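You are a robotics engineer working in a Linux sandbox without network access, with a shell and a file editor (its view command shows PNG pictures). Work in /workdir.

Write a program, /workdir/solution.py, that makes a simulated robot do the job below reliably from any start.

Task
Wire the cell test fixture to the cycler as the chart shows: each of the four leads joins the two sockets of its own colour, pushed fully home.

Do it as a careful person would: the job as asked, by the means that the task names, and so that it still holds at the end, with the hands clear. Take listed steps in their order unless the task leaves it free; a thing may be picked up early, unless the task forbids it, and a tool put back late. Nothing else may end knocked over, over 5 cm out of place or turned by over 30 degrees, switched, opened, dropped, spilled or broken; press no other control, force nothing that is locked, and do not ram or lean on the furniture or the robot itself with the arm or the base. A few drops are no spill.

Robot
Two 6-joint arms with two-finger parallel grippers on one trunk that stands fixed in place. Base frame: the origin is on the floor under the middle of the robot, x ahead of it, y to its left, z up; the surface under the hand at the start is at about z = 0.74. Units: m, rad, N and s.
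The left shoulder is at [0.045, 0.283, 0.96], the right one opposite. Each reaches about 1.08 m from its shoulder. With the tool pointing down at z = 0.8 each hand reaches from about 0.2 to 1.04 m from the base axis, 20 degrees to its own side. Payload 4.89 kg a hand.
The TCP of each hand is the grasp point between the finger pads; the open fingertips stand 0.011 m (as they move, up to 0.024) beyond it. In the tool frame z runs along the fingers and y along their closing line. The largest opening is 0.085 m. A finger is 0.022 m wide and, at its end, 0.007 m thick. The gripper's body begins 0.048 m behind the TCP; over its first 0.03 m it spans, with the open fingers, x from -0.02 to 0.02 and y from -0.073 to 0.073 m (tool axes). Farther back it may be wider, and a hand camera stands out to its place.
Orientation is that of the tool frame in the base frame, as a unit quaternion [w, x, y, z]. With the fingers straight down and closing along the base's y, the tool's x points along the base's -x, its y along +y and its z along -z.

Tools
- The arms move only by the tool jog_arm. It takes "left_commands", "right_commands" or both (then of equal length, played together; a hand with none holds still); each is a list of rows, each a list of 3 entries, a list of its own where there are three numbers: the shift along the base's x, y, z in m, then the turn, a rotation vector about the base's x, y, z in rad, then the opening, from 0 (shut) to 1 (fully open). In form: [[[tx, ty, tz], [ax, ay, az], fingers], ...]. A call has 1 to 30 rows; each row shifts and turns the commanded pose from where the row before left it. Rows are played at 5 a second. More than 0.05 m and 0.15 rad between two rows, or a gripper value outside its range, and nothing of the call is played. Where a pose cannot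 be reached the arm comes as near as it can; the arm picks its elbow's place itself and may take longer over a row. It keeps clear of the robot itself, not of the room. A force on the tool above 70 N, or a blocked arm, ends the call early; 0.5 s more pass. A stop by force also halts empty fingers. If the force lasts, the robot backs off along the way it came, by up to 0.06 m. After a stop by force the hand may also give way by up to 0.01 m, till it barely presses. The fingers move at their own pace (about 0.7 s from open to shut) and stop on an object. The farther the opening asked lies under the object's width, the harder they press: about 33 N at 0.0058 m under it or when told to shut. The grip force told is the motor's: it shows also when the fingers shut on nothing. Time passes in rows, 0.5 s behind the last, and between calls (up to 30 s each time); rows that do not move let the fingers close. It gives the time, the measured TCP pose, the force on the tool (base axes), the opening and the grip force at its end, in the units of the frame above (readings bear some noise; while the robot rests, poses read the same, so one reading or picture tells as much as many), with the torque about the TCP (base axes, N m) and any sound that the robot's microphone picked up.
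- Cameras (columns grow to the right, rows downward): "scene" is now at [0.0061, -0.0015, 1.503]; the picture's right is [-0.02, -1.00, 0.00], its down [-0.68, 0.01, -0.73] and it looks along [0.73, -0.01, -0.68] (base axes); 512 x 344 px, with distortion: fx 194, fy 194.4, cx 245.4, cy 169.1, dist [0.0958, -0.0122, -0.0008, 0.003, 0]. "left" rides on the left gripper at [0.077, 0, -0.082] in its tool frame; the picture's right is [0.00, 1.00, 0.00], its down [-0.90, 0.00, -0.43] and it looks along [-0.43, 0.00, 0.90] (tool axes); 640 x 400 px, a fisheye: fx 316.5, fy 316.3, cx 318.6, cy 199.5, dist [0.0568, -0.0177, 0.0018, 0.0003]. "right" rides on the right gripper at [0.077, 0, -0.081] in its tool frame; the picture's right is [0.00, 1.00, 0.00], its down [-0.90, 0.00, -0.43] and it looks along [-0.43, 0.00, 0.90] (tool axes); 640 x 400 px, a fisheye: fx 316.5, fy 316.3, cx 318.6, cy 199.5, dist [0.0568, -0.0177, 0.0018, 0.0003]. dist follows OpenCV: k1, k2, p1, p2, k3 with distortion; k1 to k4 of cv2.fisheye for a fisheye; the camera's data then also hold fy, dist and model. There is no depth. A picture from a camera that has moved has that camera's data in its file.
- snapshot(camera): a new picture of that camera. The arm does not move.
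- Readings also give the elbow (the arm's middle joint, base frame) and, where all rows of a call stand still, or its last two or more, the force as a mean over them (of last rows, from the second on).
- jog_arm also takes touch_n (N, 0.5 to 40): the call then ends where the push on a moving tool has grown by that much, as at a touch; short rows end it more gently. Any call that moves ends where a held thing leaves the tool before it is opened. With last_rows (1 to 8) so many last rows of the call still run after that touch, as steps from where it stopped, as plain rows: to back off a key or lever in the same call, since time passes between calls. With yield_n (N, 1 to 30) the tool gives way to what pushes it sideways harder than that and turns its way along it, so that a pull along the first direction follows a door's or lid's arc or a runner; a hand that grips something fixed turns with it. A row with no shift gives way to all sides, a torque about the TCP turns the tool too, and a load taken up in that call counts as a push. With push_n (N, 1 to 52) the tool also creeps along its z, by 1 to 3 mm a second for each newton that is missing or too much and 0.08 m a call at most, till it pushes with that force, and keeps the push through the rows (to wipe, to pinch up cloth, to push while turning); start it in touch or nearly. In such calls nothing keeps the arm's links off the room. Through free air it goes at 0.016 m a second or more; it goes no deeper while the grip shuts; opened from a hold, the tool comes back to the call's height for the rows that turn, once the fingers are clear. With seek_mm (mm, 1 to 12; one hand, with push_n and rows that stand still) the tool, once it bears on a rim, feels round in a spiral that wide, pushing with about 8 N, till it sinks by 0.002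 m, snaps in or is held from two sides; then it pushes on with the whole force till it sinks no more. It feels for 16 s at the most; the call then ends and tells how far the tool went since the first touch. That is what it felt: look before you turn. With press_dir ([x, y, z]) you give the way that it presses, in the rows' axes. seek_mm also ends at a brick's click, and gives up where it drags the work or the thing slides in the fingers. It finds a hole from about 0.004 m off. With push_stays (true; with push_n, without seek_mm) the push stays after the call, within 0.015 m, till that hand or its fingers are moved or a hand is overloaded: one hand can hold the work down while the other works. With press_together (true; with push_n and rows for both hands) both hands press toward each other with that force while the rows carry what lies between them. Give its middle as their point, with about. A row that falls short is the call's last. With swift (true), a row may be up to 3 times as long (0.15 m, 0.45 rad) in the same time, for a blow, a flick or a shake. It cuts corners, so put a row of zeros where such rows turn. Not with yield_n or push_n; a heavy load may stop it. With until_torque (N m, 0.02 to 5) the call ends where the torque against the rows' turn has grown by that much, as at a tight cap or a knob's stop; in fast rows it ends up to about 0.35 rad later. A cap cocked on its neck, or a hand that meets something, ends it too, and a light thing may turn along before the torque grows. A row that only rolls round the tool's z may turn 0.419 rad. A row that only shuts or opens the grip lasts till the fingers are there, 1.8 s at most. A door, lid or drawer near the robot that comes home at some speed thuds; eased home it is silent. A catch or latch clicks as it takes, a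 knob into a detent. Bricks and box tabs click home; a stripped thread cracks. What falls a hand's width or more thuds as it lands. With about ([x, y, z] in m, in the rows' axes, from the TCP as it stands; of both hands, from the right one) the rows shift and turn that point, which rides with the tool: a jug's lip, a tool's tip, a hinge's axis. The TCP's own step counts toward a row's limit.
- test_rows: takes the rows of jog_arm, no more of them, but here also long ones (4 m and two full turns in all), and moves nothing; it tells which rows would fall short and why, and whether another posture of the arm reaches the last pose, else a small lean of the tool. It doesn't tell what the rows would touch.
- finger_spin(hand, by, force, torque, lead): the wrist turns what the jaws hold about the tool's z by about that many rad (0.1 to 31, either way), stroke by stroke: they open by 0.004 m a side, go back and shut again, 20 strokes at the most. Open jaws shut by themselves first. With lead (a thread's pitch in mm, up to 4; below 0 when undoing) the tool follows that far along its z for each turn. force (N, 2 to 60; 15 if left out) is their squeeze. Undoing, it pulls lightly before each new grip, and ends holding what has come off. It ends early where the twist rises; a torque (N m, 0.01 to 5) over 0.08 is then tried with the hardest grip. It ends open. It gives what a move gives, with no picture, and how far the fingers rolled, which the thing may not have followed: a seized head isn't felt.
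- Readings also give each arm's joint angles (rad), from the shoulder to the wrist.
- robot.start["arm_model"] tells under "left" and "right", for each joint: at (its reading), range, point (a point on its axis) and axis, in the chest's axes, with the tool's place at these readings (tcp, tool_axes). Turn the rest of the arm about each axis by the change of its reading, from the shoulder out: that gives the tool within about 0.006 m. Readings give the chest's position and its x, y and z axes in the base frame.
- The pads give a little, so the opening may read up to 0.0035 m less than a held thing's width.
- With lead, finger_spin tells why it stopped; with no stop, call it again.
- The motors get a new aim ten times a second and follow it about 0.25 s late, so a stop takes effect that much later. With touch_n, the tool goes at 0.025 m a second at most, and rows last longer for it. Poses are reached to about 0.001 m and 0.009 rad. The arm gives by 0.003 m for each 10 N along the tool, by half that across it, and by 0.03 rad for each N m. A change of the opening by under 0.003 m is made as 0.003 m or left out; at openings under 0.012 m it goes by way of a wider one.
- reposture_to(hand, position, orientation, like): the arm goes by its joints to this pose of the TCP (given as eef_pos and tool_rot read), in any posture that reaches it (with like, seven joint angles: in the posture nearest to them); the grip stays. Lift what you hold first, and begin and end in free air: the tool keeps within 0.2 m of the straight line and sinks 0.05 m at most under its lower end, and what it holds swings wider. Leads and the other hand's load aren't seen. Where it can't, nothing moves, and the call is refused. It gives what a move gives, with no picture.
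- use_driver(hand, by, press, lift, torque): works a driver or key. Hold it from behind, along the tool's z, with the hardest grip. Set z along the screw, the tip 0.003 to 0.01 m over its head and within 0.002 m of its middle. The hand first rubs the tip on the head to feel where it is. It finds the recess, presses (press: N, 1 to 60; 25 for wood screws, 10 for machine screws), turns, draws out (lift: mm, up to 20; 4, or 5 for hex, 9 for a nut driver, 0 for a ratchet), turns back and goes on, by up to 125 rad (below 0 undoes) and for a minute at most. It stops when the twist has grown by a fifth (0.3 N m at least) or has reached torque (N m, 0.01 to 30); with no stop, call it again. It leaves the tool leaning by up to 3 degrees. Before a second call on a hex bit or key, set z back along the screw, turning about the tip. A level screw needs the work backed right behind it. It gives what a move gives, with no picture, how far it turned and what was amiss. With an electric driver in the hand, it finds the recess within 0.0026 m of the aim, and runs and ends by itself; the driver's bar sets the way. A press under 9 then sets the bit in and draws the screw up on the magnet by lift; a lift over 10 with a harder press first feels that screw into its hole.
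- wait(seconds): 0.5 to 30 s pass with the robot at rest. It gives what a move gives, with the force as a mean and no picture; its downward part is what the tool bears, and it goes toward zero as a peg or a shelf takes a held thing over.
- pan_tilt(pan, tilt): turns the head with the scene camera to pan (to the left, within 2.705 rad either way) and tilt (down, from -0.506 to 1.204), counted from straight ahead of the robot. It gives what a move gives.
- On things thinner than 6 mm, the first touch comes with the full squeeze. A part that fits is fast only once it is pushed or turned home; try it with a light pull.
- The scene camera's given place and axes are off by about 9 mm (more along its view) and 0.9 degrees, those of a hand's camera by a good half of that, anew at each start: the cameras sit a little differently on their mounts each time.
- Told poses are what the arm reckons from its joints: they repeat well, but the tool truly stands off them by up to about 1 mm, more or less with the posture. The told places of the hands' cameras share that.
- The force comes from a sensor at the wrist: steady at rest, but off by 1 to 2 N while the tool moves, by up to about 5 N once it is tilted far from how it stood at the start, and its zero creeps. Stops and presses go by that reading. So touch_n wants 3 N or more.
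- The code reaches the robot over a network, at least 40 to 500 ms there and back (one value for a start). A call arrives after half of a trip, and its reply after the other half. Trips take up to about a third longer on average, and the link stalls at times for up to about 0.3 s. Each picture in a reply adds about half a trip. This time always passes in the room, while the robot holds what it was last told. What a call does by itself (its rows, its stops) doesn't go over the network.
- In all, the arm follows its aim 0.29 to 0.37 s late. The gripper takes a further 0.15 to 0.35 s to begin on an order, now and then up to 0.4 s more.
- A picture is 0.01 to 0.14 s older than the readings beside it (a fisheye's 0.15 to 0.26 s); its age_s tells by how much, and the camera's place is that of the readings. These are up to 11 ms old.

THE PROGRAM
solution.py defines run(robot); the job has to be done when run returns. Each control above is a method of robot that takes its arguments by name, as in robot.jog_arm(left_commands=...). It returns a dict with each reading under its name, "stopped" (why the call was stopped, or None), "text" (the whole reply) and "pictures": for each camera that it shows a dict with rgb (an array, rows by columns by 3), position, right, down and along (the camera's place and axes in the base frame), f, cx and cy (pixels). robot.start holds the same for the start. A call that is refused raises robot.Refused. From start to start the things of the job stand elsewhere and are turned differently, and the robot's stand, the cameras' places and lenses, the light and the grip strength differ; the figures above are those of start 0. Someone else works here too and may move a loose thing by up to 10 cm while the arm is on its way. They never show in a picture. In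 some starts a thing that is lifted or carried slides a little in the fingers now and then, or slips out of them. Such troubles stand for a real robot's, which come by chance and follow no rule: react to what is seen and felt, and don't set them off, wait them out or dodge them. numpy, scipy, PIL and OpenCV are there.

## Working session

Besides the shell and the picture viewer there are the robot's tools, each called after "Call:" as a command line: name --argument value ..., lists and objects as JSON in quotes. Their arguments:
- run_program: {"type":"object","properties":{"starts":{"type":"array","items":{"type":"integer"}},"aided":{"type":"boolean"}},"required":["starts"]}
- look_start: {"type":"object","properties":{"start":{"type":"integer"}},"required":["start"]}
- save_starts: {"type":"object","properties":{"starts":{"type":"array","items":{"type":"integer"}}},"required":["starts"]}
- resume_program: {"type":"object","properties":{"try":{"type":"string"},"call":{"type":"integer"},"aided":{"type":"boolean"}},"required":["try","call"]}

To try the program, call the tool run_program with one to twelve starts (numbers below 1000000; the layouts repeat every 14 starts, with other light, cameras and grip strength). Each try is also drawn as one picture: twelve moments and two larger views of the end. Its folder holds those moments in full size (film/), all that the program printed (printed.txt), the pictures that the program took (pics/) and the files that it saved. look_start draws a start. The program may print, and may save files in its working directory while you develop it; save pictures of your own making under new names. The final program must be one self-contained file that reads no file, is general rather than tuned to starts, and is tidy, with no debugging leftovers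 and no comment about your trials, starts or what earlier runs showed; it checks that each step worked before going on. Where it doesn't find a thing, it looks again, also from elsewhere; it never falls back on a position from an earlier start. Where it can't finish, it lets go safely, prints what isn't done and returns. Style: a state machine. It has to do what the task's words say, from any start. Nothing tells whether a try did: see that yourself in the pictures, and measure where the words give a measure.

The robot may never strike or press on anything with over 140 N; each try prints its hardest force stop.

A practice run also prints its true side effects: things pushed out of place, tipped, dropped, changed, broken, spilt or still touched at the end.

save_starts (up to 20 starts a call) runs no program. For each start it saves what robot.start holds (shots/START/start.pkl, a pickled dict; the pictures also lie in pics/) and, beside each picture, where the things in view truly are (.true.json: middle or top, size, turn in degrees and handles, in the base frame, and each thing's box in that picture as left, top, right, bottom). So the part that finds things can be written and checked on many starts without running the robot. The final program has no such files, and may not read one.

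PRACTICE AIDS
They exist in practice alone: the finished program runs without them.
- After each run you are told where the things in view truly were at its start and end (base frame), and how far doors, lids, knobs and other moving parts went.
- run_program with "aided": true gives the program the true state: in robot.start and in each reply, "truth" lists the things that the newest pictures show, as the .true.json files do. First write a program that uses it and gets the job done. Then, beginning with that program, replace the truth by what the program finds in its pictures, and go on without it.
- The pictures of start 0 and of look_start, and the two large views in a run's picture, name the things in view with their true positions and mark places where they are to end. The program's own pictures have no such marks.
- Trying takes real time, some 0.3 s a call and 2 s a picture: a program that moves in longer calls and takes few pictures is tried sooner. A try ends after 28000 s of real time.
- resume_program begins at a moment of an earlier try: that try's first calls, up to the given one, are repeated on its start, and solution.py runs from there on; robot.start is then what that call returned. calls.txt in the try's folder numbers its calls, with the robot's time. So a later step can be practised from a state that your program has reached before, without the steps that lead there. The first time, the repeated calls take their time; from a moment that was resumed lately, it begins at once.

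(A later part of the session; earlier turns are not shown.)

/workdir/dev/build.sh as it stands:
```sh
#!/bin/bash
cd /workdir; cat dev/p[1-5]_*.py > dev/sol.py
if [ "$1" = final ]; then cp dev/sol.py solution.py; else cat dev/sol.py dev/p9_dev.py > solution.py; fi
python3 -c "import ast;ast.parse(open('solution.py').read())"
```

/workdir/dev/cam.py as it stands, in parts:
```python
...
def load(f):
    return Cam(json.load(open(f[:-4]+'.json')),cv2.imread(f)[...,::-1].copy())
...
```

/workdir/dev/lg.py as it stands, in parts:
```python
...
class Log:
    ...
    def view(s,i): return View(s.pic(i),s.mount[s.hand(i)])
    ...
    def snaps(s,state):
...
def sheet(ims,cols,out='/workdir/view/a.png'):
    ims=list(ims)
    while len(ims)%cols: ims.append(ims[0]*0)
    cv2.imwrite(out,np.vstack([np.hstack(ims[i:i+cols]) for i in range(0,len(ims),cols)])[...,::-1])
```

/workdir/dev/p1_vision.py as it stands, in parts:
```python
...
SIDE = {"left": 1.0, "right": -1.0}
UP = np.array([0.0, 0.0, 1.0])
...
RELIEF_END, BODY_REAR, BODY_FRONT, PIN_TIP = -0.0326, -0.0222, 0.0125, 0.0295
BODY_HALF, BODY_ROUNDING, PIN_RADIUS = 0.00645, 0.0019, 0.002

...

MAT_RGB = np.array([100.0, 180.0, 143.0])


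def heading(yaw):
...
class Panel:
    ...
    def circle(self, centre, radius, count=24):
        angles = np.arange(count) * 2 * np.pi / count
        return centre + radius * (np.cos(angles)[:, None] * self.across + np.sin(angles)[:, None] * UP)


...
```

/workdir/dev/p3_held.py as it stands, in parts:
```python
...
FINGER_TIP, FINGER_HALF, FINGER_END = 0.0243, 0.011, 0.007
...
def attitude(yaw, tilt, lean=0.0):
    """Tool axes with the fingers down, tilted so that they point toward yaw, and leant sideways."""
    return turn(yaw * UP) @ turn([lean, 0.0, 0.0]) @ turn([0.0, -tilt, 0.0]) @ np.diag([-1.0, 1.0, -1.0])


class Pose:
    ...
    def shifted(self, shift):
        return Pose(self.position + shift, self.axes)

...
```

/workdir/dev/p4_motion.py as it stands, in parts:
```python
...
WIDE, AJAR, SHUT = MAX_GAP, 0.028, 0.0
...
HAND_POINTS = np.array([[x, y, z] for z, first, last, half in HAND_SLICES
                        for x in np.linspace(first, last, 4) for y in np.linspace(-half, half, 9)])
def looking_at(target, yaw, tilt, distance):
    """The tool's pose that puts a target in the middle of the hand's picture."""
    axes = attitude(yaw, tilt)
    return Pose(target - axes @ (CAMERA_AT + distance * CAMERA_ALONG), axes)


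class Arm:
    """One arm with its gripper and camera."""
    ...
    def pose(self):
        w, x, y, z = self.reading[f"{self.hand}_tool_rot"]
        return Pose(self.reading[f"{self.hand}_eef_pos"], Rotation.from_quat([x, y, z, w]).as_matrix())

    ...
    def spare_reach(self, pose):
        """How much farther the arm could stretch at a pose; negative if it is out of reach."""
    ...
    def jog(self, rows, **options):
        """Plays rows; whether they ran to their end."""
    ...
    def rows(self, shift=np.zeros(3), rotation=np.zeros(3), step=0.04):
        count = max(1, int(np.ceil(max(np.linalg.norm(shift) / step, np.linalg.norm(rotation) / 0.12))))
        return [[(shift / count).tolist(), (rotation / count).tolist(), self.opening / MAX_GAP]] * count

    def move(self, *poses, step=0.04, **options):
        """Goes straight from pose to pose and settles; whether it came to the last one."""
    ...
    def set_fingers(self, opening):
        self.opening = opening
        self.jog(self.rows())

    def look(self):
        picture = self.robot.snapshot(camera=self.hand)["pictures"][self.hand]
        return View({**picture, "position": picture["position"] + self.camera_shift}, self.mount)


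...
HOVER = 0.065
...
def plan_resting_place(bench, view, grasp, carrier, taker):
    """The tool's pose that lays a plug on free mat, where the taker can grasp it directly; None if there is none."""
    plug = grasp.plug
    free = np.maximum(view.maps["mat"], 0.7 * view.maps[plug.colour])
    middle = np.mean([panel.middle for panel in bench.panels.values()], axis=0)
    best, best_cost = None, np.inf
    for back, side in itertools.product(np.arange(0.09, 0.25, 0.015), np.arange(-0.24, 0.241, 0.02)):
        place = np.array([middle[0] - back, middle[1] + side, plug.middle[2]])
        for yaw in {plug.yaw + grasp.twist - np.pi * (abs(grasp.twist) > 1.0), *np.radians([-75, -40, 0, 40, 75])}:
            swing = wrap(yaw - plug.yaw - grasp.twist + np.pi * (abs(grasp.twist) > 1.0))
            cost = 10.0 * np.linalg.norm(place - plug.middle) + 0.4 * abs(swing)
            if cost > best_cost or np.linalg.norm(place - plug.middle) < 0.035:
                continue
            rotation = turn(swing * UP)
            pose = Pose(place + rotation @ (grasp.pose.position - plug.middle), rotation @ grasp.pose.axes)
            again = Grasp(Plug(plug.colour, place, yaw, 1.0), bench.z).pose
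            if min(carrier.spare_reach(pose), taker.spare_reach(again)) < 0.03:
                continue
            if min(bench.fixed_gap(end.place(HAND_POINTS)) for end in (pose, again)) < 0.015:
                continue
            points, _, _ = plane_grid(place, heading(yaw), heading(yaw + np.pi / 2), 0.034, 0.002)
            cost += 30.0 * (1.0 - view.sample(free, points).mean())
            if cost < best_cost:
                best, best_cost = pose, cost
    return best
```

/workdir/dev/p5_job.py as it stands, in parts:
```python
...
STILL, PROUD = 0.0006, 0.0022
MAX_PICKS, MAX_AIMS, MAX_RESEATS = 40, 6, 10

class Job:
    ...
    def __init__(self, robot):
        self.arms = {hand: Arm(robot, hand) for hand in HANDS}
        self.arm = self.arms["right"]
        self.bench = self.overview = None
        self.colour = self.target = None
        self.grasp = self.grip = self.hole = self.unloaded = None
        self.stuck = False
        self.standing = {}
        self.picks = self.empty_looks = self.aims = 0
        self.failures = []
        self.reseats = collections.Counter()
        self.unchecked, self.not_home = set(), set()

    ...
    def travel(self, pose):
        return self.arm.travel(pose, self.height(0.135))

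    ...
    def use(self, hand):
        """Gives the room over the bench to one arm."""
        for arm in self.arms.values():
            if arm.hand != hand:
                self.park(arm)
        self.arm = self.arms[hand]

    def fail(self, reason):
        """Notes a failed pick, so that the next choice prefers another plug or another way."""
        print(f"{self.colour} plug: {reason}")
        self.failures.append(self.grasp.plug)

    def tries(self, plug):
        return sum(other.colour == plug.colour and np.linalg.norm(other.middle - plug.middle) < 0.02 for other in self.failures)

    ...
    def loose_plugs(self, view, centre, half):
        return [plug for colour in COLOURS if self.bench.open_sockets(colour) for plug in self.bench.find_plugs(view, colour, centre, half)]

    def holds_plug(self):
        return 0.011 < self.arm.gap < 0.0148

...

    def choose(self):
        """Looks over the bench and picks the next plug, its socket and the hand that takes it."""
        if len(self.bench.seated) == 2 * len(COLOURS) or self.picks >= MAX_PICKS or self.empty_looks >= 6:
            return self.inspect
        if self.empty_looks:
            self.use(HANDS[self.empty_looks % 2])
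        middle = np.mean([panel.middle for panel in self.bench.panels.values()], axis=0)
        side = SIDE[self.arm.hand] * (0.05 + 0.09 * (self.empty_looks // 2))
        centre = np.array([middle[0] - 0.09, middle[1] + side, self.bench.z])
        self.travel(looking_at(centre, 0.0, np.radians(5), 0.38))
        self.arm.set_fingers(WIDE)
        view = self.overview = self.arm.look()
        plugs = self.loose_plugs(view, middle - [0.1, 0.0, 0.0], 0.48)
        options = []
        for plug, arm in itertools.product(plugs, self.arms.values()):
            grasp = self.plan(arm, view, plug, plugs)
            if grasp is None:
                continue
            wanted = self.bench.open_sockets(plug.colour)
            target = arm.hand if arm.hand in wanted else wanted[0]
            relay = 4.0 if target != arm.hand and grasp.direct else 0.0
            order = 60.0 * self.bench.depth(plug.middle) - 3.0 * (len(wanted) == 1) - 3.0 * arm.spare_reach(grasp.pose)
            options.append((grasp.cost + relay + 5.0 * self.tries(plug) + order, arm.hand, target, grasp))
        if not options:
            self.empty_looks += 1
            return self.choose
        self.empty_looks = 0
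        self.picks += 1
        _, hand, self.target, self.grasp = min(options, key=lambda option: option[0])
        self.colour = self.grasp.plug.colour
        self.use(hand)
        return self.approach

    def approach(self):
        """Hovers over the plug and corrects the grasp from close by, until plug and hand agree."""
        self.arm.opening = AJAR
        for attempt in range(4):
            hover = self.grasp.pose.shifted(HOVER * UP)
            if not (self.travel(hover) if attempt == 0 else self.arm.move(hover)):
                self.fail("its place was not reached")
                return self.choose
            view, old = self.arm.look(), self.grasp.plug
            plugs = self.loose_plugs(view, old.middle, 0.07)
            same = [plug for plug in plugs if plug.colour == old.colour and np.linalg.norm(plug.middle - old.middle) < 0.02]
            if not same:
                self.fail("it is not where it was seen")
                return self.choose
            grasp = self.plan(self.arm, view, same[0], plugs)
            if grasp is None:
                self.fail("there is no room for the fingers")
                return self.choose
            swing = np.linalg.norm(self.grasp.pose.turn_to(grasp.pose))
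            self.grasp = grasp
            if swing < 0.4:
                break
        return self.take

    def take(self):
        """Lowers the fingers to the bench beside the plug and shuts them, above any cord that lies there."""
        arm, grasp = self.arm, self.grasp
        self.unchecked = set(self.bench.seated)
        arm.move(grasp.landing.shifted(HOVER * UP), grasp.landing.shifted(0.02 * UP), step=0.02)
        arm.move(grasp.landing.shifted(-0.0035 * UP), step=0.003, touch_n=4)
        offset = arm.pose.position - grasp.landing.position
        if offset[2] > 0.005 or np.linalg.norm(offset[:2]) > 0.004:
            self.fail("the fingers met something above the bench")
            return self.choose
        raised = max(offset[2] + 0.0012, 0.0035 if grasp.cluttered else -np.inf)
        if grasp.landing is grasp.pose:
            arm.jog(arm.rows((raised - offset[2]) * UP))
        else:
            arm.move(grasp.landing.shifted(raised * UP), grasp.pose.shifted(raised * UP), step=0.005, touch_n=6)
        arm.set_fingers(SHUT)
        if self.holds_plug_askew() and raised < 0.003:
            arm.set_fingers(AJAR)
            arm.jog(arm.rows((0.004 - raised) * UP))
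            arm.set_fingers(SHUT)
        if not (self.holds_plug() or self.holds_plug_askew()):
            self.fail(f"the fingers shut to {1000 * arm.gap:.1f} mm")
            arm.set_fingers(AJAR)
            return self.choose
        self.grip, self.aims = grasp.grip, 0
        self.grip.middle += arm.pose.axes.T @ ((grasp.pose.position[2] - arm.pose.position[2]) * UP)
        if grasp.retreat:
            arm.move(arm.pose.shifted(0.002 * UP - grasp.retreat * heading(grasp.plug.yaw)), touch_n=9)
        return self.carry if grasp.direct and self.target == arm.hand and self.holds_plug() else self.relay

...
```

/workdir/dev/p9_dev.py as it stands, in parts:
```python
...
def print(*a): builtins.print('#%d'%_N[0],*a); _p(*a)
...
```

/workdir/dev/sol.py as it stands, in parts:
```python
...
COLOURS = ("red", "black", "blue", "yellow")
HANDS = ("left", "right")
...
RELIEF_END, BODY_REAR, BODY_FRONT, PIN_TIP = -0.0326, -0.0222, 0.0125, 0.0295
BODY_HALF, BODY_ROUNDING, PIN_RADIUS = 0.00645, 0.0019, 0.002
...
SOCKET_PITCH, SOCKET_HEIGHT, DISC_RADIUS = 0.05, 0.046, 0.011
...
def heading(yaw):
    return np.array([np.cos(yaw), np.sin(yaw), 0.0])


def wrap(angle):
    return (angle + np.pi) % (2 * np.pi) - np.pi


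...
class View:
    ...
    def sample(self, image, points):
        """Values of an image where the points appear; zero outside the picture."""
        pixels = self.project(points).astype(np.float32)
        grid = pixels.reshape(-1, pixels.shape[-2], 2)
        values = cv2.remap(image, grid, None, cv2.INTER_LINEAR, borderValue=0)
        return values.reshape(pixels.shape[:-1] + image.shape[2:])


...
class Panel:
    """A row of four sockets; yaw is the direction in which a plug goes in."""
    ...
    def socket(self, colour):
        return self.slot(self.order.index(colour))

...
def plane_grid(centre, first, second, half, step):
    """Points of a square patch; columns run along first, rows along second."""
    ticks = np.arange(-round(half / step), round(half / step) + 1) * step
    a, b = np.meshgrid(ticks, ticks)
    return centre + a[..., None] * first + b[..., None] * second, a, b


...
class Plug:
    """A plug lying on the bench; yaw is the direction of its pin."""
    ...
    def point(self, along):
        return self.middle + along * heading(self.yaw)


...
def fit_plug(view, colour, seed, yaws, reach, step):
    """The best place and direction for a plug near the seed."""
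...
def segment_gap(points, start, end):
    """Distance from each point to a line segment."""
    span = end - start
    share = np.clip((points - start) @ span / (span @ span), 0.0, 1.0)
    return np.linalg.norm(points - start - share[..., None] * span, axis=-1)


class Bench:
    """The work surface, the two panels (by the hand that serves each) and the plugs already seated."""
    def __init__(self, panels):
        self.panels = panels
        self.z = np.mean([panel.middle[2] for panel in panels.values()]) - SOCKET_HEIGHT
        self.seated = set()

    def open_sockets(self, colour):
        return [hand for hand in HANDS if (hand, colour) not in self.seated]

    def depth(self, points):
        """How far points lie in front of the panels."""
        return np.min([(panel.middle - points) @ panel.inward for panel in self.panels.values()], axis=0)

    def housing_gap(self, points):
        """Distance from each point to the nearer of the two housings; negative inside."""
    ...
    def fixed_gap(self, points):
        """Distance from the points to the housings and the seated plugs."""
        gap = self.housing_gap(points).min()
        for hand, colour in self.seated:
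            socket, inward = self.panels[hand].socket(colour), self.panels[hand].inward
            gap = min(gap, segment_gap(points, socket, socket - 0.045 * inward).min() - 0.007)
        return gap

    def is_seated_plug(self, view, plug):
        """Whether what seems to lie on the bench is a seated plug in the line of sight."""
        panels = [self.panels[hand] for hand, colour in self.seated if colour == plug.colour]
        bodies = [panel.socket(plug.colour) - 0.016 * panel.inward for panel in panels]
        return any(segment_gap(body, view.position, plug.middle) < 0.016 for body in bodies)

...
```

View /workdir/view/a.png

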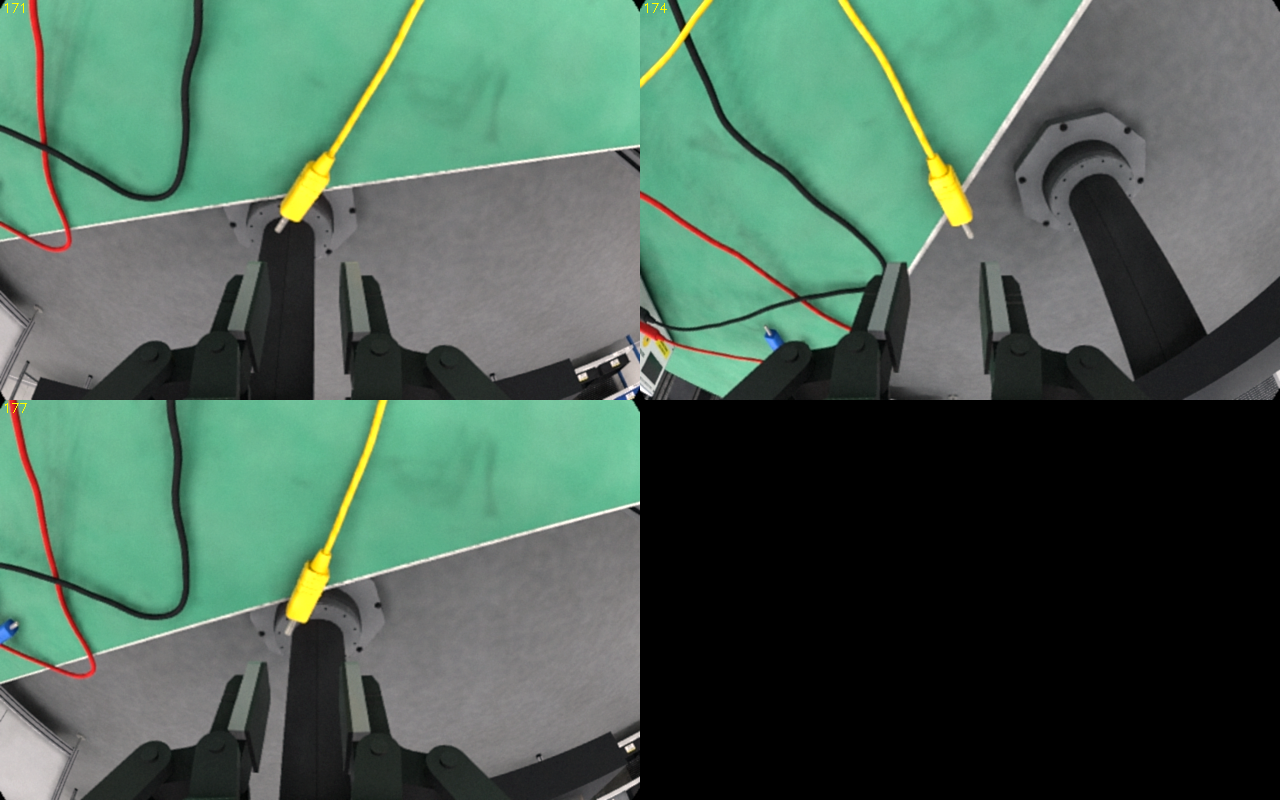

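```bash
cd /workdir/dev && cp sol.py sol_v013.py && python3 - <<'EOF'
import re
p='p2_calib.py'; s=open(p).read()
a=s.index('    def is_seated_plug(self, view, plug):')
s=s[:a]+'''    def under_sockets(self, point):
        """Whether a place lies where seated plugs and their cords will stand in the hand's way."""
        return any((panel.middle - point) @ panel.inward < 0.1 and abs((point - panel.middle) @ panel.across) < 0.105
                   for panel in self.panels.values())

    def own_side(self, plug):
        """The hand on whose side the plug's cord lies."""
        return min(HANDS, key=lambda hand: np.linalg.norm(self.panels[hand].middle - plug.point(-0.15)))

    def is_seated_plug(self, view, colour, place):
        """Whether what seems to lie on the bench is a seated plug in the line of sight."""
        panels = [self.panels[hand] for hand in HANDS if (hand, colour) in self.seated]
        return any(segment_gap(panel.socket(colour) - 0.016 * panel.inward, view.position, place) < 0.016 for panel in panels)

    def find_lumps(self, view, colour, centre, half):
        """Places on the mat, within a square round the centre, where a colour is thicker than a cord; thickest first."""
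        step = 0.001
        points, _, _ = plane_grid(np.r_[centre[:2], self.z + BODY_HALF], heading(0), heading(np.pi / 2), half, step)
        coloured = (view.sample(view.maps[colour], points) > 0.5).astype(np.uint8)
        coloured = cv2.morphologyEx(coloured, cv2.MORPH_CLOSE, np.ones((3, 3), np.uint8))
        thickness = cv2.distanceTransform(coloured, cv2.DIST_L2, 5) * step
        thick = (thickness > 0.0035) & (cv2.blur(view.sample(view.maps["mat"], points), (41, 41)) > 0.2)
        seeds, strength = points[thick], thickness[thick]
        keep = (self.housing_gap(seeds) > 0.002) & (self.depth(seeds) > -0.04)
        lumps = []
        while keep.any() and len(lumps) < 16:
            lumps.append(seeds[np.argmax(strength * keep)])
            keep &= np.linalg.norm(seeds - lumps[-1], axis=1) > 0.02
        return lumps

    def find_plugs(self, view, colour, centre, half):
        """Loose plugs of a colour that lie on the mat within a square round the centre, best first."""
        rough = [fit_plug(view, colour, lump, np.radians(np.arange(0, 360, 10)), 0.02, 0.001)
                 for lump in self.find_lumps(view, colour, centre, half)]
        plugs = [fit_plug(view, colour, plug.middle, plug.yaw + np.radians(np.arange(-8, 9, 1.6)), 0.003, 0.0005)
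                 for plug in rough if plug.score > 0.6]
        found = []
        for plug in sorted(plugs, key=lambda plug: -plug.score):
            body = plug.point(-0.0035)
            if plug.score < 0.7 or self.is_seated_plug(view, colour, plug.middle):
                continue
            if all(segment_gap(body, other.point(RELIEF_END - 0.01), other.point(PIN_TIP)) > 0.009 for other in found):
                sides, _, across = plane_grid(body, heading(plug.yaw), heading(plug.yaw + np.pi / 2), 0.02, 0.002)
                mat = view.sample(view.maps["mat"], sides)
                beside = mat[across > 0.009].mean(), mat[across < -0.009].mean()
                if min(beside) > 0.12 or (max(beside) > 0.3 and plug.score > 0.95):
                    found.append(plug)
        return found[:len(self.open_sockets(colour))]
'''
s=s.replace('''        self.z = np.mean([panel.middle[2] for panel in panels.values()]) - SOCKET_HEIGHT
''','''        self.middle = np.mean([panel.middle for panel in panels.values()], axis=0)
        self.z = self.middle[2] - SOCKET_HEIGHT
''')
open(p,'w').write(s)
EOF
cat > t18.py <<'EOF'
"second ends: depth/across per layout"
from sol import *
import pickle,json,types
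PX={0:(.845,.155),1:(.845,.205),2:(.895,.205),3:(.895,.205),4:(.845,.105),5:(.895,.105),6:(.845,.255),7:(.845,.105),8:(.845,.255),9:(.895,.205),10:(.845,.155),11:(.895,.105),12:(.895,.155),13:(.845,.155)}
for s in range(14):
    x,y=PX[s]
    b=Bench({'left':Panel([x,y,.786],0,COLOURS),'right':Panel([x,y-.31,.786],0,COLOURS)})
    plugs=[Plug(t['name'].split()[0],np.array(t['centre']),wrap(np.radians(t['yaw']+90)),1) for t in json.load(open(f'../shots/{s}/pics/000_scene.true.json'))['things'] if 'plug' in t['name']]
    print(s,' | '.join('%s %3.0f,%4.0f %s%s'%(p.colour[:3],1000*b.depth(p.middle),1000*(p.middle[1]-b.middle[1]),b.own_side(p)[0],'*' if b.under_sockets(p.middle) else ' ') for p in sorted(plugs,key=lambda p:(p.colour,-p.middle[0]))))
EOF
./build.sh && python3 t18.py
```

```text
0 bla  85, -82 r* | bla 125, -69 r  | blu 196,  93 l  | blu 240,  93 l  | red 115,  65 l  | red 150,  91 l  | yel 179, -42 r  | yel 223, -47 r 
1 bla  99,-113 r* | bla 134,-139 r  | blu 185,  26 l  | blu 222,  48 l  | red  43, 153 l* | red  82, 131 l* | yel 195, -90 r  | yel 238, -81 r 
2 bla  93,-190 r* | bla 136,-183 r  | blu 177,  47 l  | blu 220,  37 l  | red  72,  40 l  | red 115,  29 l  | yel 185,-188 r  | yel 228,-178 r 
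3 bla 103,-196 r  | bla 143,-173 r  | blu 181,  89 l  | blu 220,  64 l  | red 119,  33 l  | red 159,  13 l  | yel 202,-145 r  | yel 246,-148 r 
4 bla  44,-184 r* | bla  82,-206 r* | blu 173,  32 l  | blu 219,  37 l  | red  89,  72 l* | red 131,  81 l  | yel 197, -99 r  | yel 241, -95 r 
5 bla  93, -72 r* | bla 127, -48 r  | blu 200,  82 l  | blu 244,  76 l  | red  44,  54 l* | red  87,  45 l  | yel 184, -36 r  | yel 228, -34 r 
6 bla 105,-113 r  | bla 148,-123 r  | blu 184, 107 l  | blu 227, 117 l  | red  55,  82 l* | red  98,  90 l* | yel 135,   6 r  | yel 176,  22 r 
7 bla 100,-115 r* | bla 143,-122 r  | blu 170, 127 l  | blu 214, 131 l  | red  69, 100 l* | red 113,  97 l  | yel 185,-182 r  | yel 227,-195 r 
8 bla  41,-186 r* | bla  85,-190 r* | blu 193,  84 l  | blu 234,  68 l  | red  65,  29 l  | red 105,  46 l  | yel 195, -86 r  | yel 239, -86 r 
9 bla  54, -81 r* | bla  94, -98 r* | blu 174, 153 l  | blu 211, 128 l  | red  18,  -4 l  | red  59,  12 l  | yel 196,-104 r  | yel 240,-105 r 
10 bla 103, -28 r  | bla 143, -47 r  | blu 188, 137 l  | blu 230, 124 l  | red 148,  43 l  | red 192,  45 l  | yel 188,-184 r  | yel 230,-170 r 
11 bla  54,-105 r* | bla  96,-117 r* | blu 173,  67 l  | blu 217,  72 l  | red  70,  76 l* | red 113,  68 l  | yel 193, -73 r  | yel 237, -74 r 
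12 bla 156,-185 r  | bla 202,-195 r  | blu 172,  49 l  | blu 215,  53 l  | red  47, 113 l* | red  85, 135 l* | yel 169,-101 r  | yel 213, -97 r 
13 bla  51,-173 r* | bla  88,-149 r* | blu 195, 117 l  | blu 237, 107 l  | red 130,  19 l  | red 171,  34 l  | yel 199,-153 r  | yel 242,-159 r 
```

```bash
cd /workdir/dev && python3 - <<'EOF'
p='p4_motion.py'; s=open(p).read()
s=s.replace('''    middle = np.mean([panel.middle for panel in bench.panels.values()], axis=0)
    best, best_cost = None, np.inf
    for back, side in itertools.product(np.arange(0.09, 0.25, 0.015), np.arange(-0.24, 0.241, 0.02)):
        place = np.array([middle[0] - back, middle[1] + side, plug.middle[2]])
''','''    best, best_cost = None, np.inf
    for back, side in itertools.product(np.arange(0.085, 0.21, 0.015), np.arange(-0.24, 0.241, 0.02)):
        place = np.array([bench.middle[0] - back, bench.middle[1] + side, plug.middle[2]])
        if bench.under_sockets(place + [0.01, 0.0, 0.0]):
            continue
''')
s+='''

def find_pinches(bench, view, colour):
    """Places where a cord lies alone on the mat, and the directions in which it runs there."""
    step = 0.001
    centre = np.array([bench.middle[0] - 0.1, bench.middle[1], bench.z + CORD_RADIUS])
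    points, _, _ = plane_grid(centre, heading(0), heading(np.pi / 2), 0.4, step)
    coloured, mat = view.sample(view.maps[colour], points), view.sample(view.maps["mat"], points)
    yaws, scores = np.radians(np.arange(0, 180, 12)), []
    for yaw in yaws:
        offsets, _, _ = plane_grid(np.zeros(3), heading(0), heading(np.pi / 2), 0.026, step)
        near, across = abs(offsets @ heading(yaw)) < FINGER_HALF + 0.002, abs(offsets @ heading(yaw + np.pi / 2))
        cord, sides = near & (across < 0.0015), near & (across > 0.006) & (across < 0.022)
        on_cord, beside = [cv2.filter2D(image, -1, (zone / zone.sum()).astype(np.float32)) for image, zone in ((coloured, cord), (mat, sides))]
        scores.append(on_cord * (beside > 0.93))
    best = np.max(scores, axis=0)
    good = (best > 0.45) & (best == cv2.dilate(best, np.ones((5, 5), np.uint8))) & (bench.depth(points) > 0.05)
    for hand in set(HANDS) - set(bench.open_sockets(colour)):
        good &= np.linalg.norm(points - bench.panels[hand].socket(colour), axis=-1) > 0.13
    return points[good], yaws[np.argmax(scores, axis=0)[good]]


def plan_tug(bench, arms, view, colour, tries):
    """How to drag a lead by its cord, so that a plug that cannot be grasped comes to lie on the open mat.

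    That plug is a lump of the lead's colour or, if none is seen, hangs over the bench's edge.
    Returns (arm, pose of the pinch, pose at the drag's end), or None. Each further try pinches elsewhere.
    """
    places, yaws = find_pinches(bench, view, colour)
    if not len(places):
        return None
    lumps = [lump for lump in bench.find_lumps(view, colour, bench.middle - [0.1, 0.0, 0.0], 0.48)
             if not bench.is_seated_plug(view, colour, lump) and np.linalg.norm(places - lump, axis=1).min() < 0.1]
    trouble = lumps[0] if lumps else places[np.argmax(bench.depth(places))] - [0.05, 0.0, 0.0]
    distances = np.linalg.norm(places - trouble, axis=1)
    for index in np.argsort(abs(distances - (0.05, 0.08, 0.12)[tries % 3])):
        place, yaw = places[index], yaws[index]
        goal = place + 0.07 * (place - trouble) / distances[index]
        goal[:2] = np.clip(goal[:2], bench.middle[:2] - [0.15, 0.3], bench.middle[:2] + [-0.11, 0.3])
        options = []
        for arm, axes in itertools.product(arms, (attitude(yaw, 0.0), attitude(yaw + np.pi, 0.0))):
            pinch = Pose([place[0], place[1], bench.z + FINGER_TIP + 0.001], axes)
            end = Pose([goal[0], goal[1], pinch.position[2]], axes)
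            reach = min(arm.spare_reach(pose.shifted(rise * UP)) for pose in (pinch, end) for rise in (0.0, HOVER))
            if reach > 0.02 and min(bench.fixed_gap(pose.place(HAND_POINTS)) for pose in (pinch, end)) > 0.008:
                options.append((abs(pinch.yaw) - 5.0 * reach, arm, pinch, end))
        if options:
            return min(options, key=lambda option: option[0])[1:]
    return None
'''
open(p,'w').write(s)

p='p1_vision.py'; s=open(p).read()
s=s.replace("BODY_HALF, BODY_ROUNDING, PIN_RADIUS = 0.00645, 0.0019, 0.002","BODY_HALF, BODY_ROUNDING, PIN_RADIUS, CORD_RADIUS = 0.00645, 0.0019, 0.002, 0.00175")
open(p,'w').write(s)

p='p5_job.py'; s=open(p).read()
s=s.replace("MAX_PICKS, MAX_AIMS, MAX_RESEATS = 40, 6, 10","MAX_PICKS, MAX_TRIES, MAX_LOOKS, MAX_TUGS, MAX_AIMS, MAX_RESEATS = 60, 3, 3, 8, 6, 10")
s=s.replace('''        self.stuck = False
        self.standing = {}
        self.picks = self.empty_looks = self.aims = 0
        self.failures = []
        self.reseats = collections.Counter()
''','''        self.stuck = self.clearing = False
        self.standing = {}
        self.picks = self.looks = self.aims = 0
        self.failures, self.unseen = [], []
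        self.reseats, self.clearings, self.tugs = collections.Counter(), collections.Counter(), collections.Counter()
''')
a=s.index('    def choose(self):'); b=s.index('    def approach(self):')
s=s[:a]+'''    def choose(self):
        """Looks over the bench and picks the next plug, its socket and the hand that takes it.

        Every lead gets one end seated, from the panels outward, before any is drawn across the bench; the second
        ends follow from the bench's edge inward, so that no swinging loop sweeps a loose lead over that edge.
        """
        bench = self.bench
        ends = {colour: len(bench.open_sockets(colour)) for colour in COLOURS if self.tugs[colour] <= MAX_TUGS}
        most = max(ends.values(), default=0)
        if most == 0 or self.picks >= MAX_PICKS:
            return self.inspect
        due = [colour for colour in ends if ends[colour] == most]
        view = self.look_over(self.looks)
        plugs = self.loose_plugs(view, bench.middle - [0.1, 0.0, 0.0], 0.48)
        self.unseen = [colour for colour in (self.unseen if self.looks else due) if all(plug.colour != colour for plug in plugs)]
        options = []
        for plug, arm in itertools.product(plugs, self.arms.values()):
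            clearing = plug.colour not in due
            if clearing and not (most == 2 and bench.under_sockets(plug.middle) and self.clearings[plug.colour] < 2):
                continue
            grasp = self.plan(arm, view, plug, plugs) if self.tries(plug) < MAX_TRIES else None
            if grasp is not None:
                wanted = bench.open_sockets(plug.colour)
                target = bench.own_side(plug) if len(wanted) == 2 else wanted[0]
                relay = 4.0 if target != arm.hand and grasp.direct else 0.0
                order = (200.0 if most == 2 else -200.0) * bench.depth(plug.middle)
                cost = grasp.cost + relay + order + 5.0 * self.tries(plug) - 3.0 * arm.spare_reach(grasp.pose)
                options.append((cost, arm.hand, target, grasp, clearing))
        if self.unseen or not options:
            self.looks = (self.looks + 1) % MAX_LOOKS
            self.colour = min(self.unseen or due, key=lambda colour: self.tugs[colour])
            return self.choose if self.looks else self.tug
        _, hand, self.target, self.grasp, self.clearing = min(options, key=lambda option: option[0])
        self.colour, self.looks = self.grasp.plug.colour, 0
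        self.picks += 1
        self.clearings[self.colour] += self.clearing
        self.use(hand)
        return self.approach

    def tug(self):
        """Drags a lead by its cord, to free a plug that is hidden, hemmed in or hanging over the edge."""
        print(f"{self.colour} lead: no plug of it lies free, so it is drawn by its cord")
        plan = plan_tug(self.bench, self.arms.values(), self.look_over(0), self.colour, self.tugs[self.colour])
        self.tugs[self.colour] += 1
        if plan is None:
            return self.choose
        arm, pinch, end = plan
        self.use(arm.hand)
        self.unchecked = set(self.bench.seated)
        arm.opening = AJAR
        if self.travel(pinch.shifted(HOVER * UP)) and self.land(pinch) is not None:
            arm.jog(arm.rows(0.001 * UP))
            arm.set_fingers(SHUT)
            arm.move(arm.pose.shifted(0.04 * UP), end.shifted(0.04 * UP), end.shifted(0.012 * UP), step=0.01, touch_n=8)
            arm.set_fingers(AJAR)
        return self.choose

'''+s[b:]
s=s.replace('''    def fail(self, reason):''','''    def look_over(self, attempt):
        """A picture of the whole bench; further attempts are made by the other hand, and from farther out."""
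        if attempt:
            self.use(HANDS[self.arm.hand == HANDS[0]])
        centre = self.bench.middle + [-0.09, SIDE[self.arm.hand] * (0.05 + 0.08 * attempt), -SOCKET_HEIGHT]
        self.travel(looking_at(centre, 0.0, np.radians(5), 0.38))
        self.arm.set_fingers(WIDE)
        self.overview = self.arm.look()
        return self.overview

    def land(self, pose):
        """Lowers the fingers till they touch; how far above the pose they did, or None if that was not the bench."""
        arm = self.arm
        arm.move(pose.shifted(HOVER * UP), pose.shifted(0.02 * UP), step=0.02)
        arm.move(pose.shifted(-0.0035 * UP), step=0.003, touch_n=4)
        offset = arm.pose.position - pose.position
        return offset[2] if offset[2] < 0.005 and np.linalg.norm(offset[:2]) < 0.004 else None

    def fail(self, reason):''')
a=s.index('        arm.move(grasp.landing.shifted(HOVER * UP), grasp.landing'); b=s.index('        else:\n            arm.move(grasp.landing.shifted(raised')
s=s[:a]+'''        touched = self.land(grasp.landing)
        if touched is None:
            self.fail("the fingers met something above the bench")
            return self.choose
        raised = max(touched + 0.0012, 0.0035 if grasp.cluttered else -np.inf)
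        if grasp.landing is grasp.pose:
            arm.jog(arm.rows((raised - touched) * UP))
'''+s[b:]
s=s.replace("        return self.carry if grasp.direct and self.target == arm.hand and self.holds_plug() else self.relay",
"        direct = grasp.direct and self.target == arm.hand and not self.clearing\n        return self.carry if direct and self.holds_plug() else self.relay")
open(p,'w').write(s)
EOF
./build.sh; cat > t19.py <<'EOF'
"t19.py RUN:idx:colour:seated(l/r/-) ... : tug plans"
from lg import *
import time
step=0.0012; xs=np.arange(0.93,0.5,-step); ys=np.arange(0.45,-0.4,-step)
P=np.stack([*np.meshgrid(xs,ys,indexing='ij'),np.full((len(xs),len(ys)),0.742)],-1); ims=[]
px=lambda p:(int((0.45-p[1])/step),int((0.93-p[0])/step))
for a in sys.argv[1:]:
    name,i,col,se=a.split(':'); L=Log(name); i=int(i); v=L.view(i); b=L.bench
    b.seated={(h,c) for h in HANDS for c in COLOURS if c!=col or h[0] in se}
    arms=[Arm(types.SimpleNamespace(start=L.log[0][2]),h) for h in HANDS]
    im=np.clip(v.sample(v.rgb,P),0,255).astype(np.uint8); t=time.time()
    pl,yw=find_pinches(b,v,col)
    for q in pl: cv2.circle(im,px(q),2,(255,255,255),-1)
    for q in b.find_lumps(v,col,b.middle-[.1,0,0],.48): cv2.circle(im,px(q),9,(0,255,255),1)
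    for k in range(3):
        r=plan_tug(b,arms,v,col,k)
        if r: cv2.arrowedLine(im,px(r[1].position),px(r[2].position),(255,0,255),2 if k==0 else 1); print(a,k,r[0].hand,r[1].position*1000,np.degrees(r[1].yaw),r[2].position*1000)
    print('%.1fs'%(time.time()-t),len(pl)); ims.append(im)
sheet(ims,2)
EOF
python3 - <<'EOF'
from lg import *
for r in ('013_start143','013_start147','013_start148','013_start150'):
    L=Log(r); print(r,[i for i,*_ in L.snaps('choose')][:16])
EOF
```

```text
013_start143 [29, 55, 83, 110, 138, 178, 207, 210, 214, 218, 222, 226]
013_start147 [29, 56, 84, 111, 138, 167, 181, 193, 200, 228, 239, 246, 274, 282, 289, 296]
013_start148 [29, 55, 106, 118, 145, 157, 187, 201, 229, 244, 270, 274, 278, 282, 286, 290]
013_start150 [29, 55, 84, 112, 141, 169, 197, 200, 204, 208, 212, 216]
```

```bash
cd /workdir/dev && python3 t19.py 013_start143:207:yellow:- 013_start147:274:yellow:r 013_start148:270:blue:- 013_start150:141:red:- 013_start148:145:black:r 013_start150:55:black:r
```

```text
013_start143:207:yellow:- 0 right [ 729.3 -124.2  765.1] 84.0 [ 744.3 -192.7  765.1]
013_start143:207:yellow:- 1 right [ 727.3 -143.2  765.1] 84.0 [ 744.3 -212.6  765.1]
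013_start143:207:yellow:- 2 right [ 729.3 -187.2  765.1] -83.99999999999997 [ 744.3 -250.2  765.1]
4.0s 50
013_start147:274:yellow:r 0 right [ 614.2 -222.5  765.2] -36.000000000000014 [ 694.2 -267.6  765.2]
013_start147:274:yellow:r 1 right [ 636.2 -239.5  765.2] -36.000000000000014 [ 694.2 -283.9  765.2]
013_start147:274:yellow:r 2 right [ 669.2 -261.5  765.2] -36.000000000000014 [ 724.7 -304.1  765.2]
4.3s 52
3.8s 0
013_start150:141:red:- 0 left [700.5  90.7 765.1] 84.0 [705.7 160.3 765.1]
013_start150:141:red:- 1 left [701.5  99.7 765.1] 84.0 [707.1 169.3 765.1]
013_start150:141:red:- 2 left [682.5 155.7 765.1] 72.0 [695.5 225.2 765.1]
4.2s 69
013_start148:145:black:r 0 right [ 697.  -267.2  765.6] 72.0 [ 735.  -200.2  765.6]
013_start148:145:black:r 1 right [ 715.  -222.2  765.6] 59.99999999999999 [ 735.  -183.6  765.6]
013_start148:145:black:r 2 right [ 733.  -199.2  765.6] 48.00000000000001 [ 735.  -155.8  765.6]
4.3s 9
013_start150:55:black:r 0 right [ 722.5 -185.3  765.1] 84.0 [ 731.  -254.5  765.1]
013_start150:55:black:r 1 right [ 720.5 -204.3  765.1] 84.0 [ 725.4 -274.   765.1]
013_start150:55:black:r 2 right [ 716.5 -235.3  765.1] 72.0 [ 717.7 -300.3  765.1]
4.2s 64
```

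View /workdir/view/a.png

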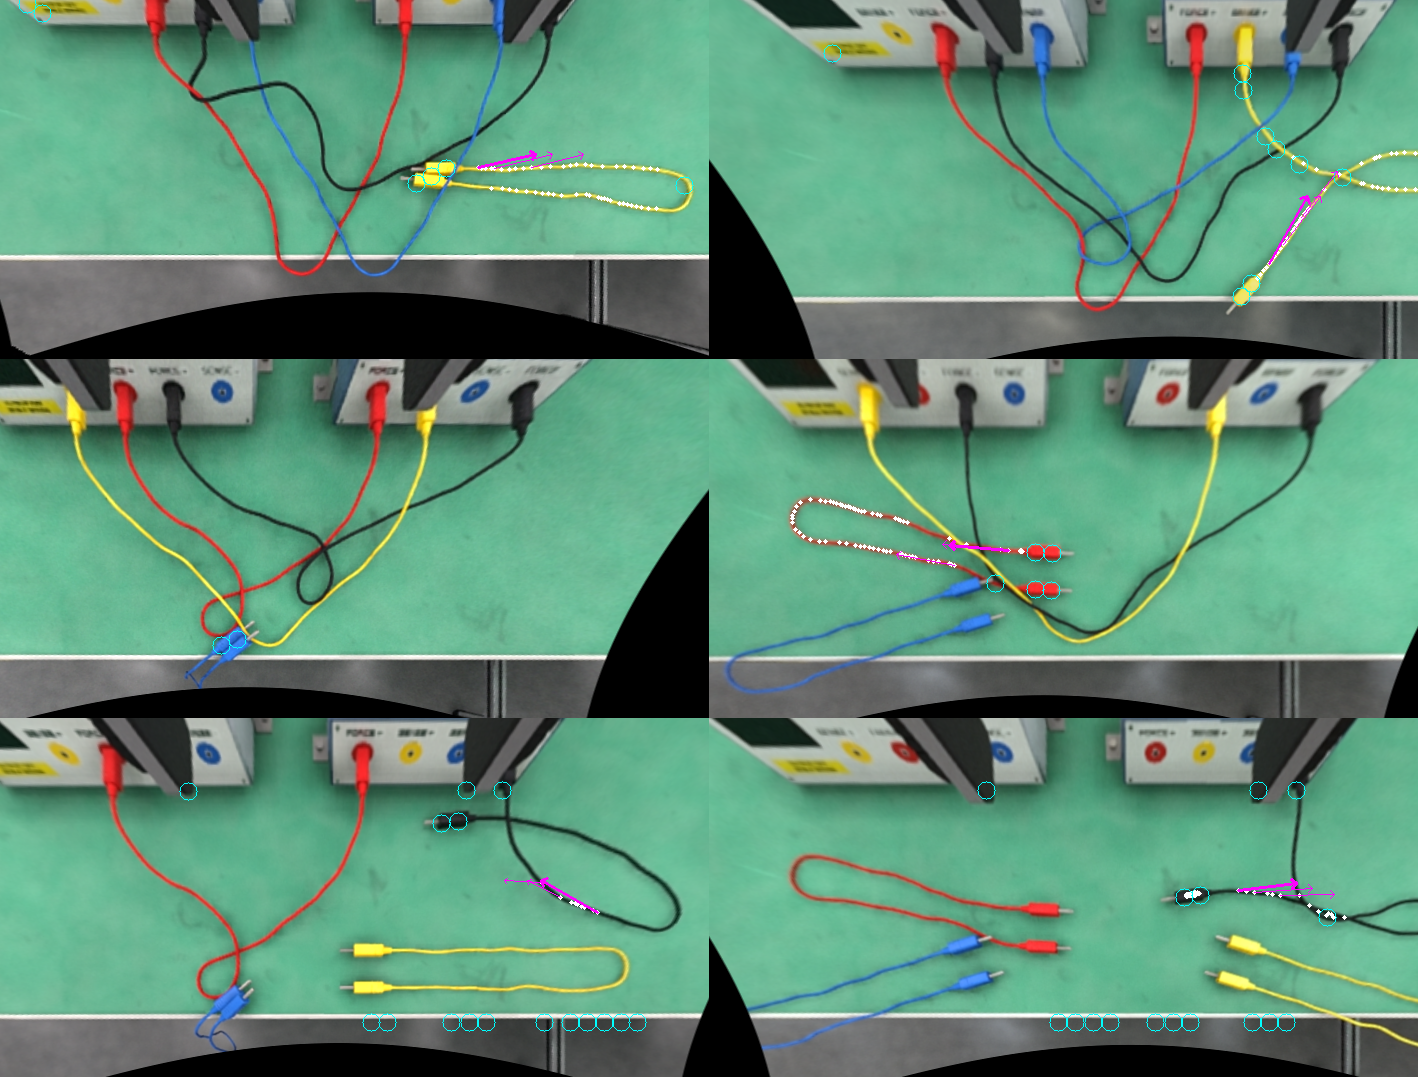

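```bash
cd /workdir/dev && python3 - <<'EOF'
p='p2_calib.py'; s=open(p).read()
s=s.replace('''    def find_lumps(self, view, colour, centre, half):
        """Places on the mat, within a square round the centre, where a colour is thicker than a cord; thickest first."""''','''    def find_lumps(self, view, colour, centre, half, radius):
        """Places on the mat, within a square round the centre, where a colour fills a radius; thickest first."""''')
s=s.replace('''        thick = (thickness > 0.0035) & (cv2.blur(view.sample(view.maps["mat"], points), (41, 41)) > 0.2)
''','''        near_mat = cv2.blur(view.sample(view.maps["mat"], points), (41, 41)) > 0.3
        thick = (thickness > radius) & (cv2.dilate(thickness, np.ones((21, 21), np.uint8)) < 0.016) & near_mat
''')
s=s.replace("self.find_lumps(view, colour, centre, half)]","self.find_lumps(view, colour, centre, half, 0.0035)]")
open(p,'w').write(s)
p='p4_motion.py'; s=open(p).read()
s=s.replace("(best > 0.45)","(best > 0.15)").replace("bench.middle - [0.1, 0.0, 0.0], 0.48)\n             if","bench.middle - [0.1, 0.0, 0.0], 0.48, 0.0052)\n             if")
open(p,'w').write(s)
EOF
sed -i 's/b.middle-\[.1,0,0\],.48)/b.middle-[.1,0,0],.48,.0052)/' t19.py; ./build.sh;  python3 t19.py 013_start143:207:yellow:- 013_start147:274:yellow:r 013_start148:145:black:r 013_start150:55:black:r 012_start141:29:black:- 012_start141:29:blue:- | grep -v ' [12] '
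```

```text
013_start143:207:yellow:- 0 left [735.3  -2.2 765.1] -24.000000000000046 [759.2  63.3 765.1]
4.3s 157
013_start147:274:yellow:r 0 right [ 617.2 -224.5  765.2] -36.000000000000014 [ 694.2 -269.2  765.2]
4.2s 125
013_start148:145:black:r 0 right [ 689.  -290.2  765.6] 72.0 [ 735.  -200.2  765.6]
4.2s 16
013_start150:55:black:r 0 right [ 722.5 -185.3  765.1] 84.0 [ 731.  -254.5  765.1]
4.2s 76
012_start141:29:black:- 0 right [756.6 -75.5 764.9] -47.999999999999986 [707.4 -25.8 764.9]
4.0s 113
012_start141:29:blue:- 0 left [685.6 117.5 764.9] 59.99999999999999 [721.7 177.1 764.9]
4.0s 40
```

View /workdir/view/a.png

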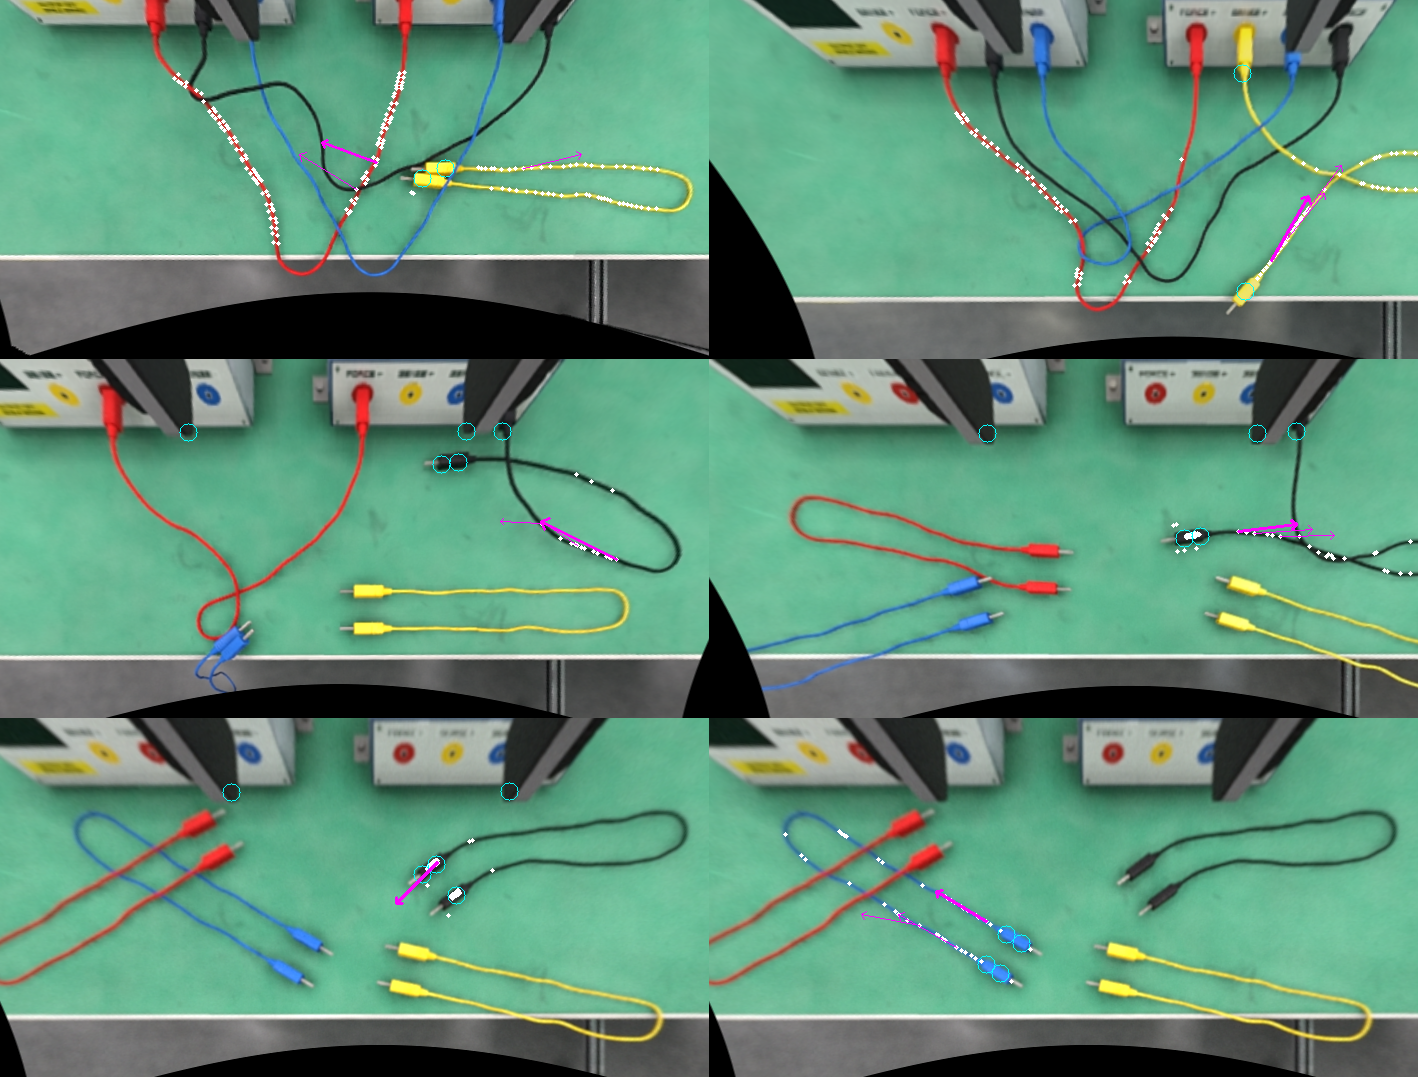

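```bash
cd /workdir/dev && python3 - <<'EOF'
p='p2_calib.py'; s=open(p).read()
s=s.replace('''        thick = (thickness > radius) & (cv2.dilate(thickness, np.ones((21, 21), np.uint8)) < 0.016) & near_mat
''','''        _, patches, stats, _ = cv2.connectedComponentsWithStats((thickness > radius).astype(np.uint8))
        thick = (thickness > radius) & (stats[patches, cv2.CC_STAT_AREA] < 2000) & near_mat
''')
open(p,'w').write(s)
p='p1_vision.py'; s=open(p).read()
s=s.replace('''MAT_RGB = np.array([100.0, 180.0, 143.0])
''','''MAT_RGB = np.array([100.0, 180.0, 143.0])
LEAD_RGB = np.array([[215.0, 45.0, 45.0], [35.0, 40.0, 40.0], [50.0, 110.0, 215.0], [240.0, 215.0, 60.0]])
''')
open(p,'w').write(s)
p='p4_motion.py'; s=open(p).read()
a=s.index('    coloured, mat = view.sample(view.maps[colour], points), view.sample(view.maps["mat"], points)\n    yaws'); b=s.index('    for hand in set(HANDS) - set(bench.open_sockets(colour))')
s=s[:a]+'''    rgb, mat = view.sample(view.rgb, points), view.sample(view.maps["mat"], points)
    tints = (LEAD_RGB - MAT_RGB) / np.linalg.norm(LEAD_RGB - MAT_RGB, axis=1)[:, None]
    offsets, _, _ = plane_grid(np.zeros(3), heading(0), heading(np.pi / 2), 0.026, step)
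    yaws, scores = np.radians(np.arange(0, 180, 12)), []
    for yaw in yaws:
        near, across = abs(offsets @ heading(yaw)) < FINGER_HALF + 0.002, abs(offsets @ heading(yaw + np.pi / 2))
        cord, sides = [(zone / zone.sum()).astype(np.float32) for zone in (near & (across < 0.0015), near & (abs(across - 0.014) < 0.008))]
        contrast = cv2.filter2D(rgb, -1, cord - sides) @ tints.T
        alone = (contrast.argmax(-1) == COLOURS.index(colour)) & (cv2.filter2D(mat, -1, sides) > 0.93)
        scores.append(contrast.max(-1) * alone)
    best = np.max(scores, axis=0)
    good = (best > 50) & (best == cv2.dilate(best, np.ones((9, 9), np.uint8))) & (bench.depth(points) > 0.05)
'''+s[b:]
a=s.index('    places, yaws = find_pinches(bench, view, colour)'); b=s.index('    distances = np.linalg.norm(places - trouble')
s=s[:a]+'''    lumps = [lump for lump in bench.find_lumps(view, colour, bench.middle - [0.1, 0.0, 0.0], 0.48, 0.0052)
             if not bench.is_seated_plug(view, colour, lump)]
    places, yaws = find_pinches(bench, view, colour, lumps)
    if not len(places):
        return None
    trouble = lumps[0] if lumps else places[np.argmax(bench.depth(places))] - [0.05, 0.0, 0.0]
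'''+s[b:]
s=s.replace('def find_pinches(bench, view, colour):','def find_pinches(bench, view, colour, lumps):')
s=s.replace('''    return points[good], yaws[''','''    for lump in lumps:
        good &= np.linalg.norm(points - lump, axis=-1) > 0.03
    return points[good], yaws[''')
open(p,'w').write(s)
EOF
sed -i 's/find_pinches(b,v,col)/find_pinches(b,v,col,[])/' t19.py; ./build.sh;  python3 t19.py 013_start143:207:yellow:- 013_start147:274:yellow:r 013_start148:145:black:r 013_start150:55:black:r 012_start141:29:black:- 012_start141:29:blue:- | grep -v ' [12] '
```

```text
013_start143:207:yellow:- 0 right [ 705.3 -122.2  765.1] 72.0 [ 744.3 -191.2  765.1]
9.9s 30
013_start147:274:yellow:r 0 right [ 623.2 -229.5  765.2] -36.000000000000014 [ 694.2 -274.3  765.2]
9.9s 22
013_start148:145:black:r 0 right [ 729.  -203.2  765.6] 48.00000000000001 [ 695.  -200.2  765.6]
10.0s 12
013_start150:55:black:r 0 right [ 663.5 -160.3  765.1] 59.99999999999999 [ 695.5 -203.3  765.1]
9.9s 27
012_start141:29:black:- 0 right [ 758.6 -184.5  764.9] -83.99999999999997 [ 734.6 -249.5  764.9]
9.6s 24
012_start141:29:blue:- 0 left [690.6 126.5 764.9] 59.99999999999999 [726.3 186.4 764.9]
10.2s 15
```

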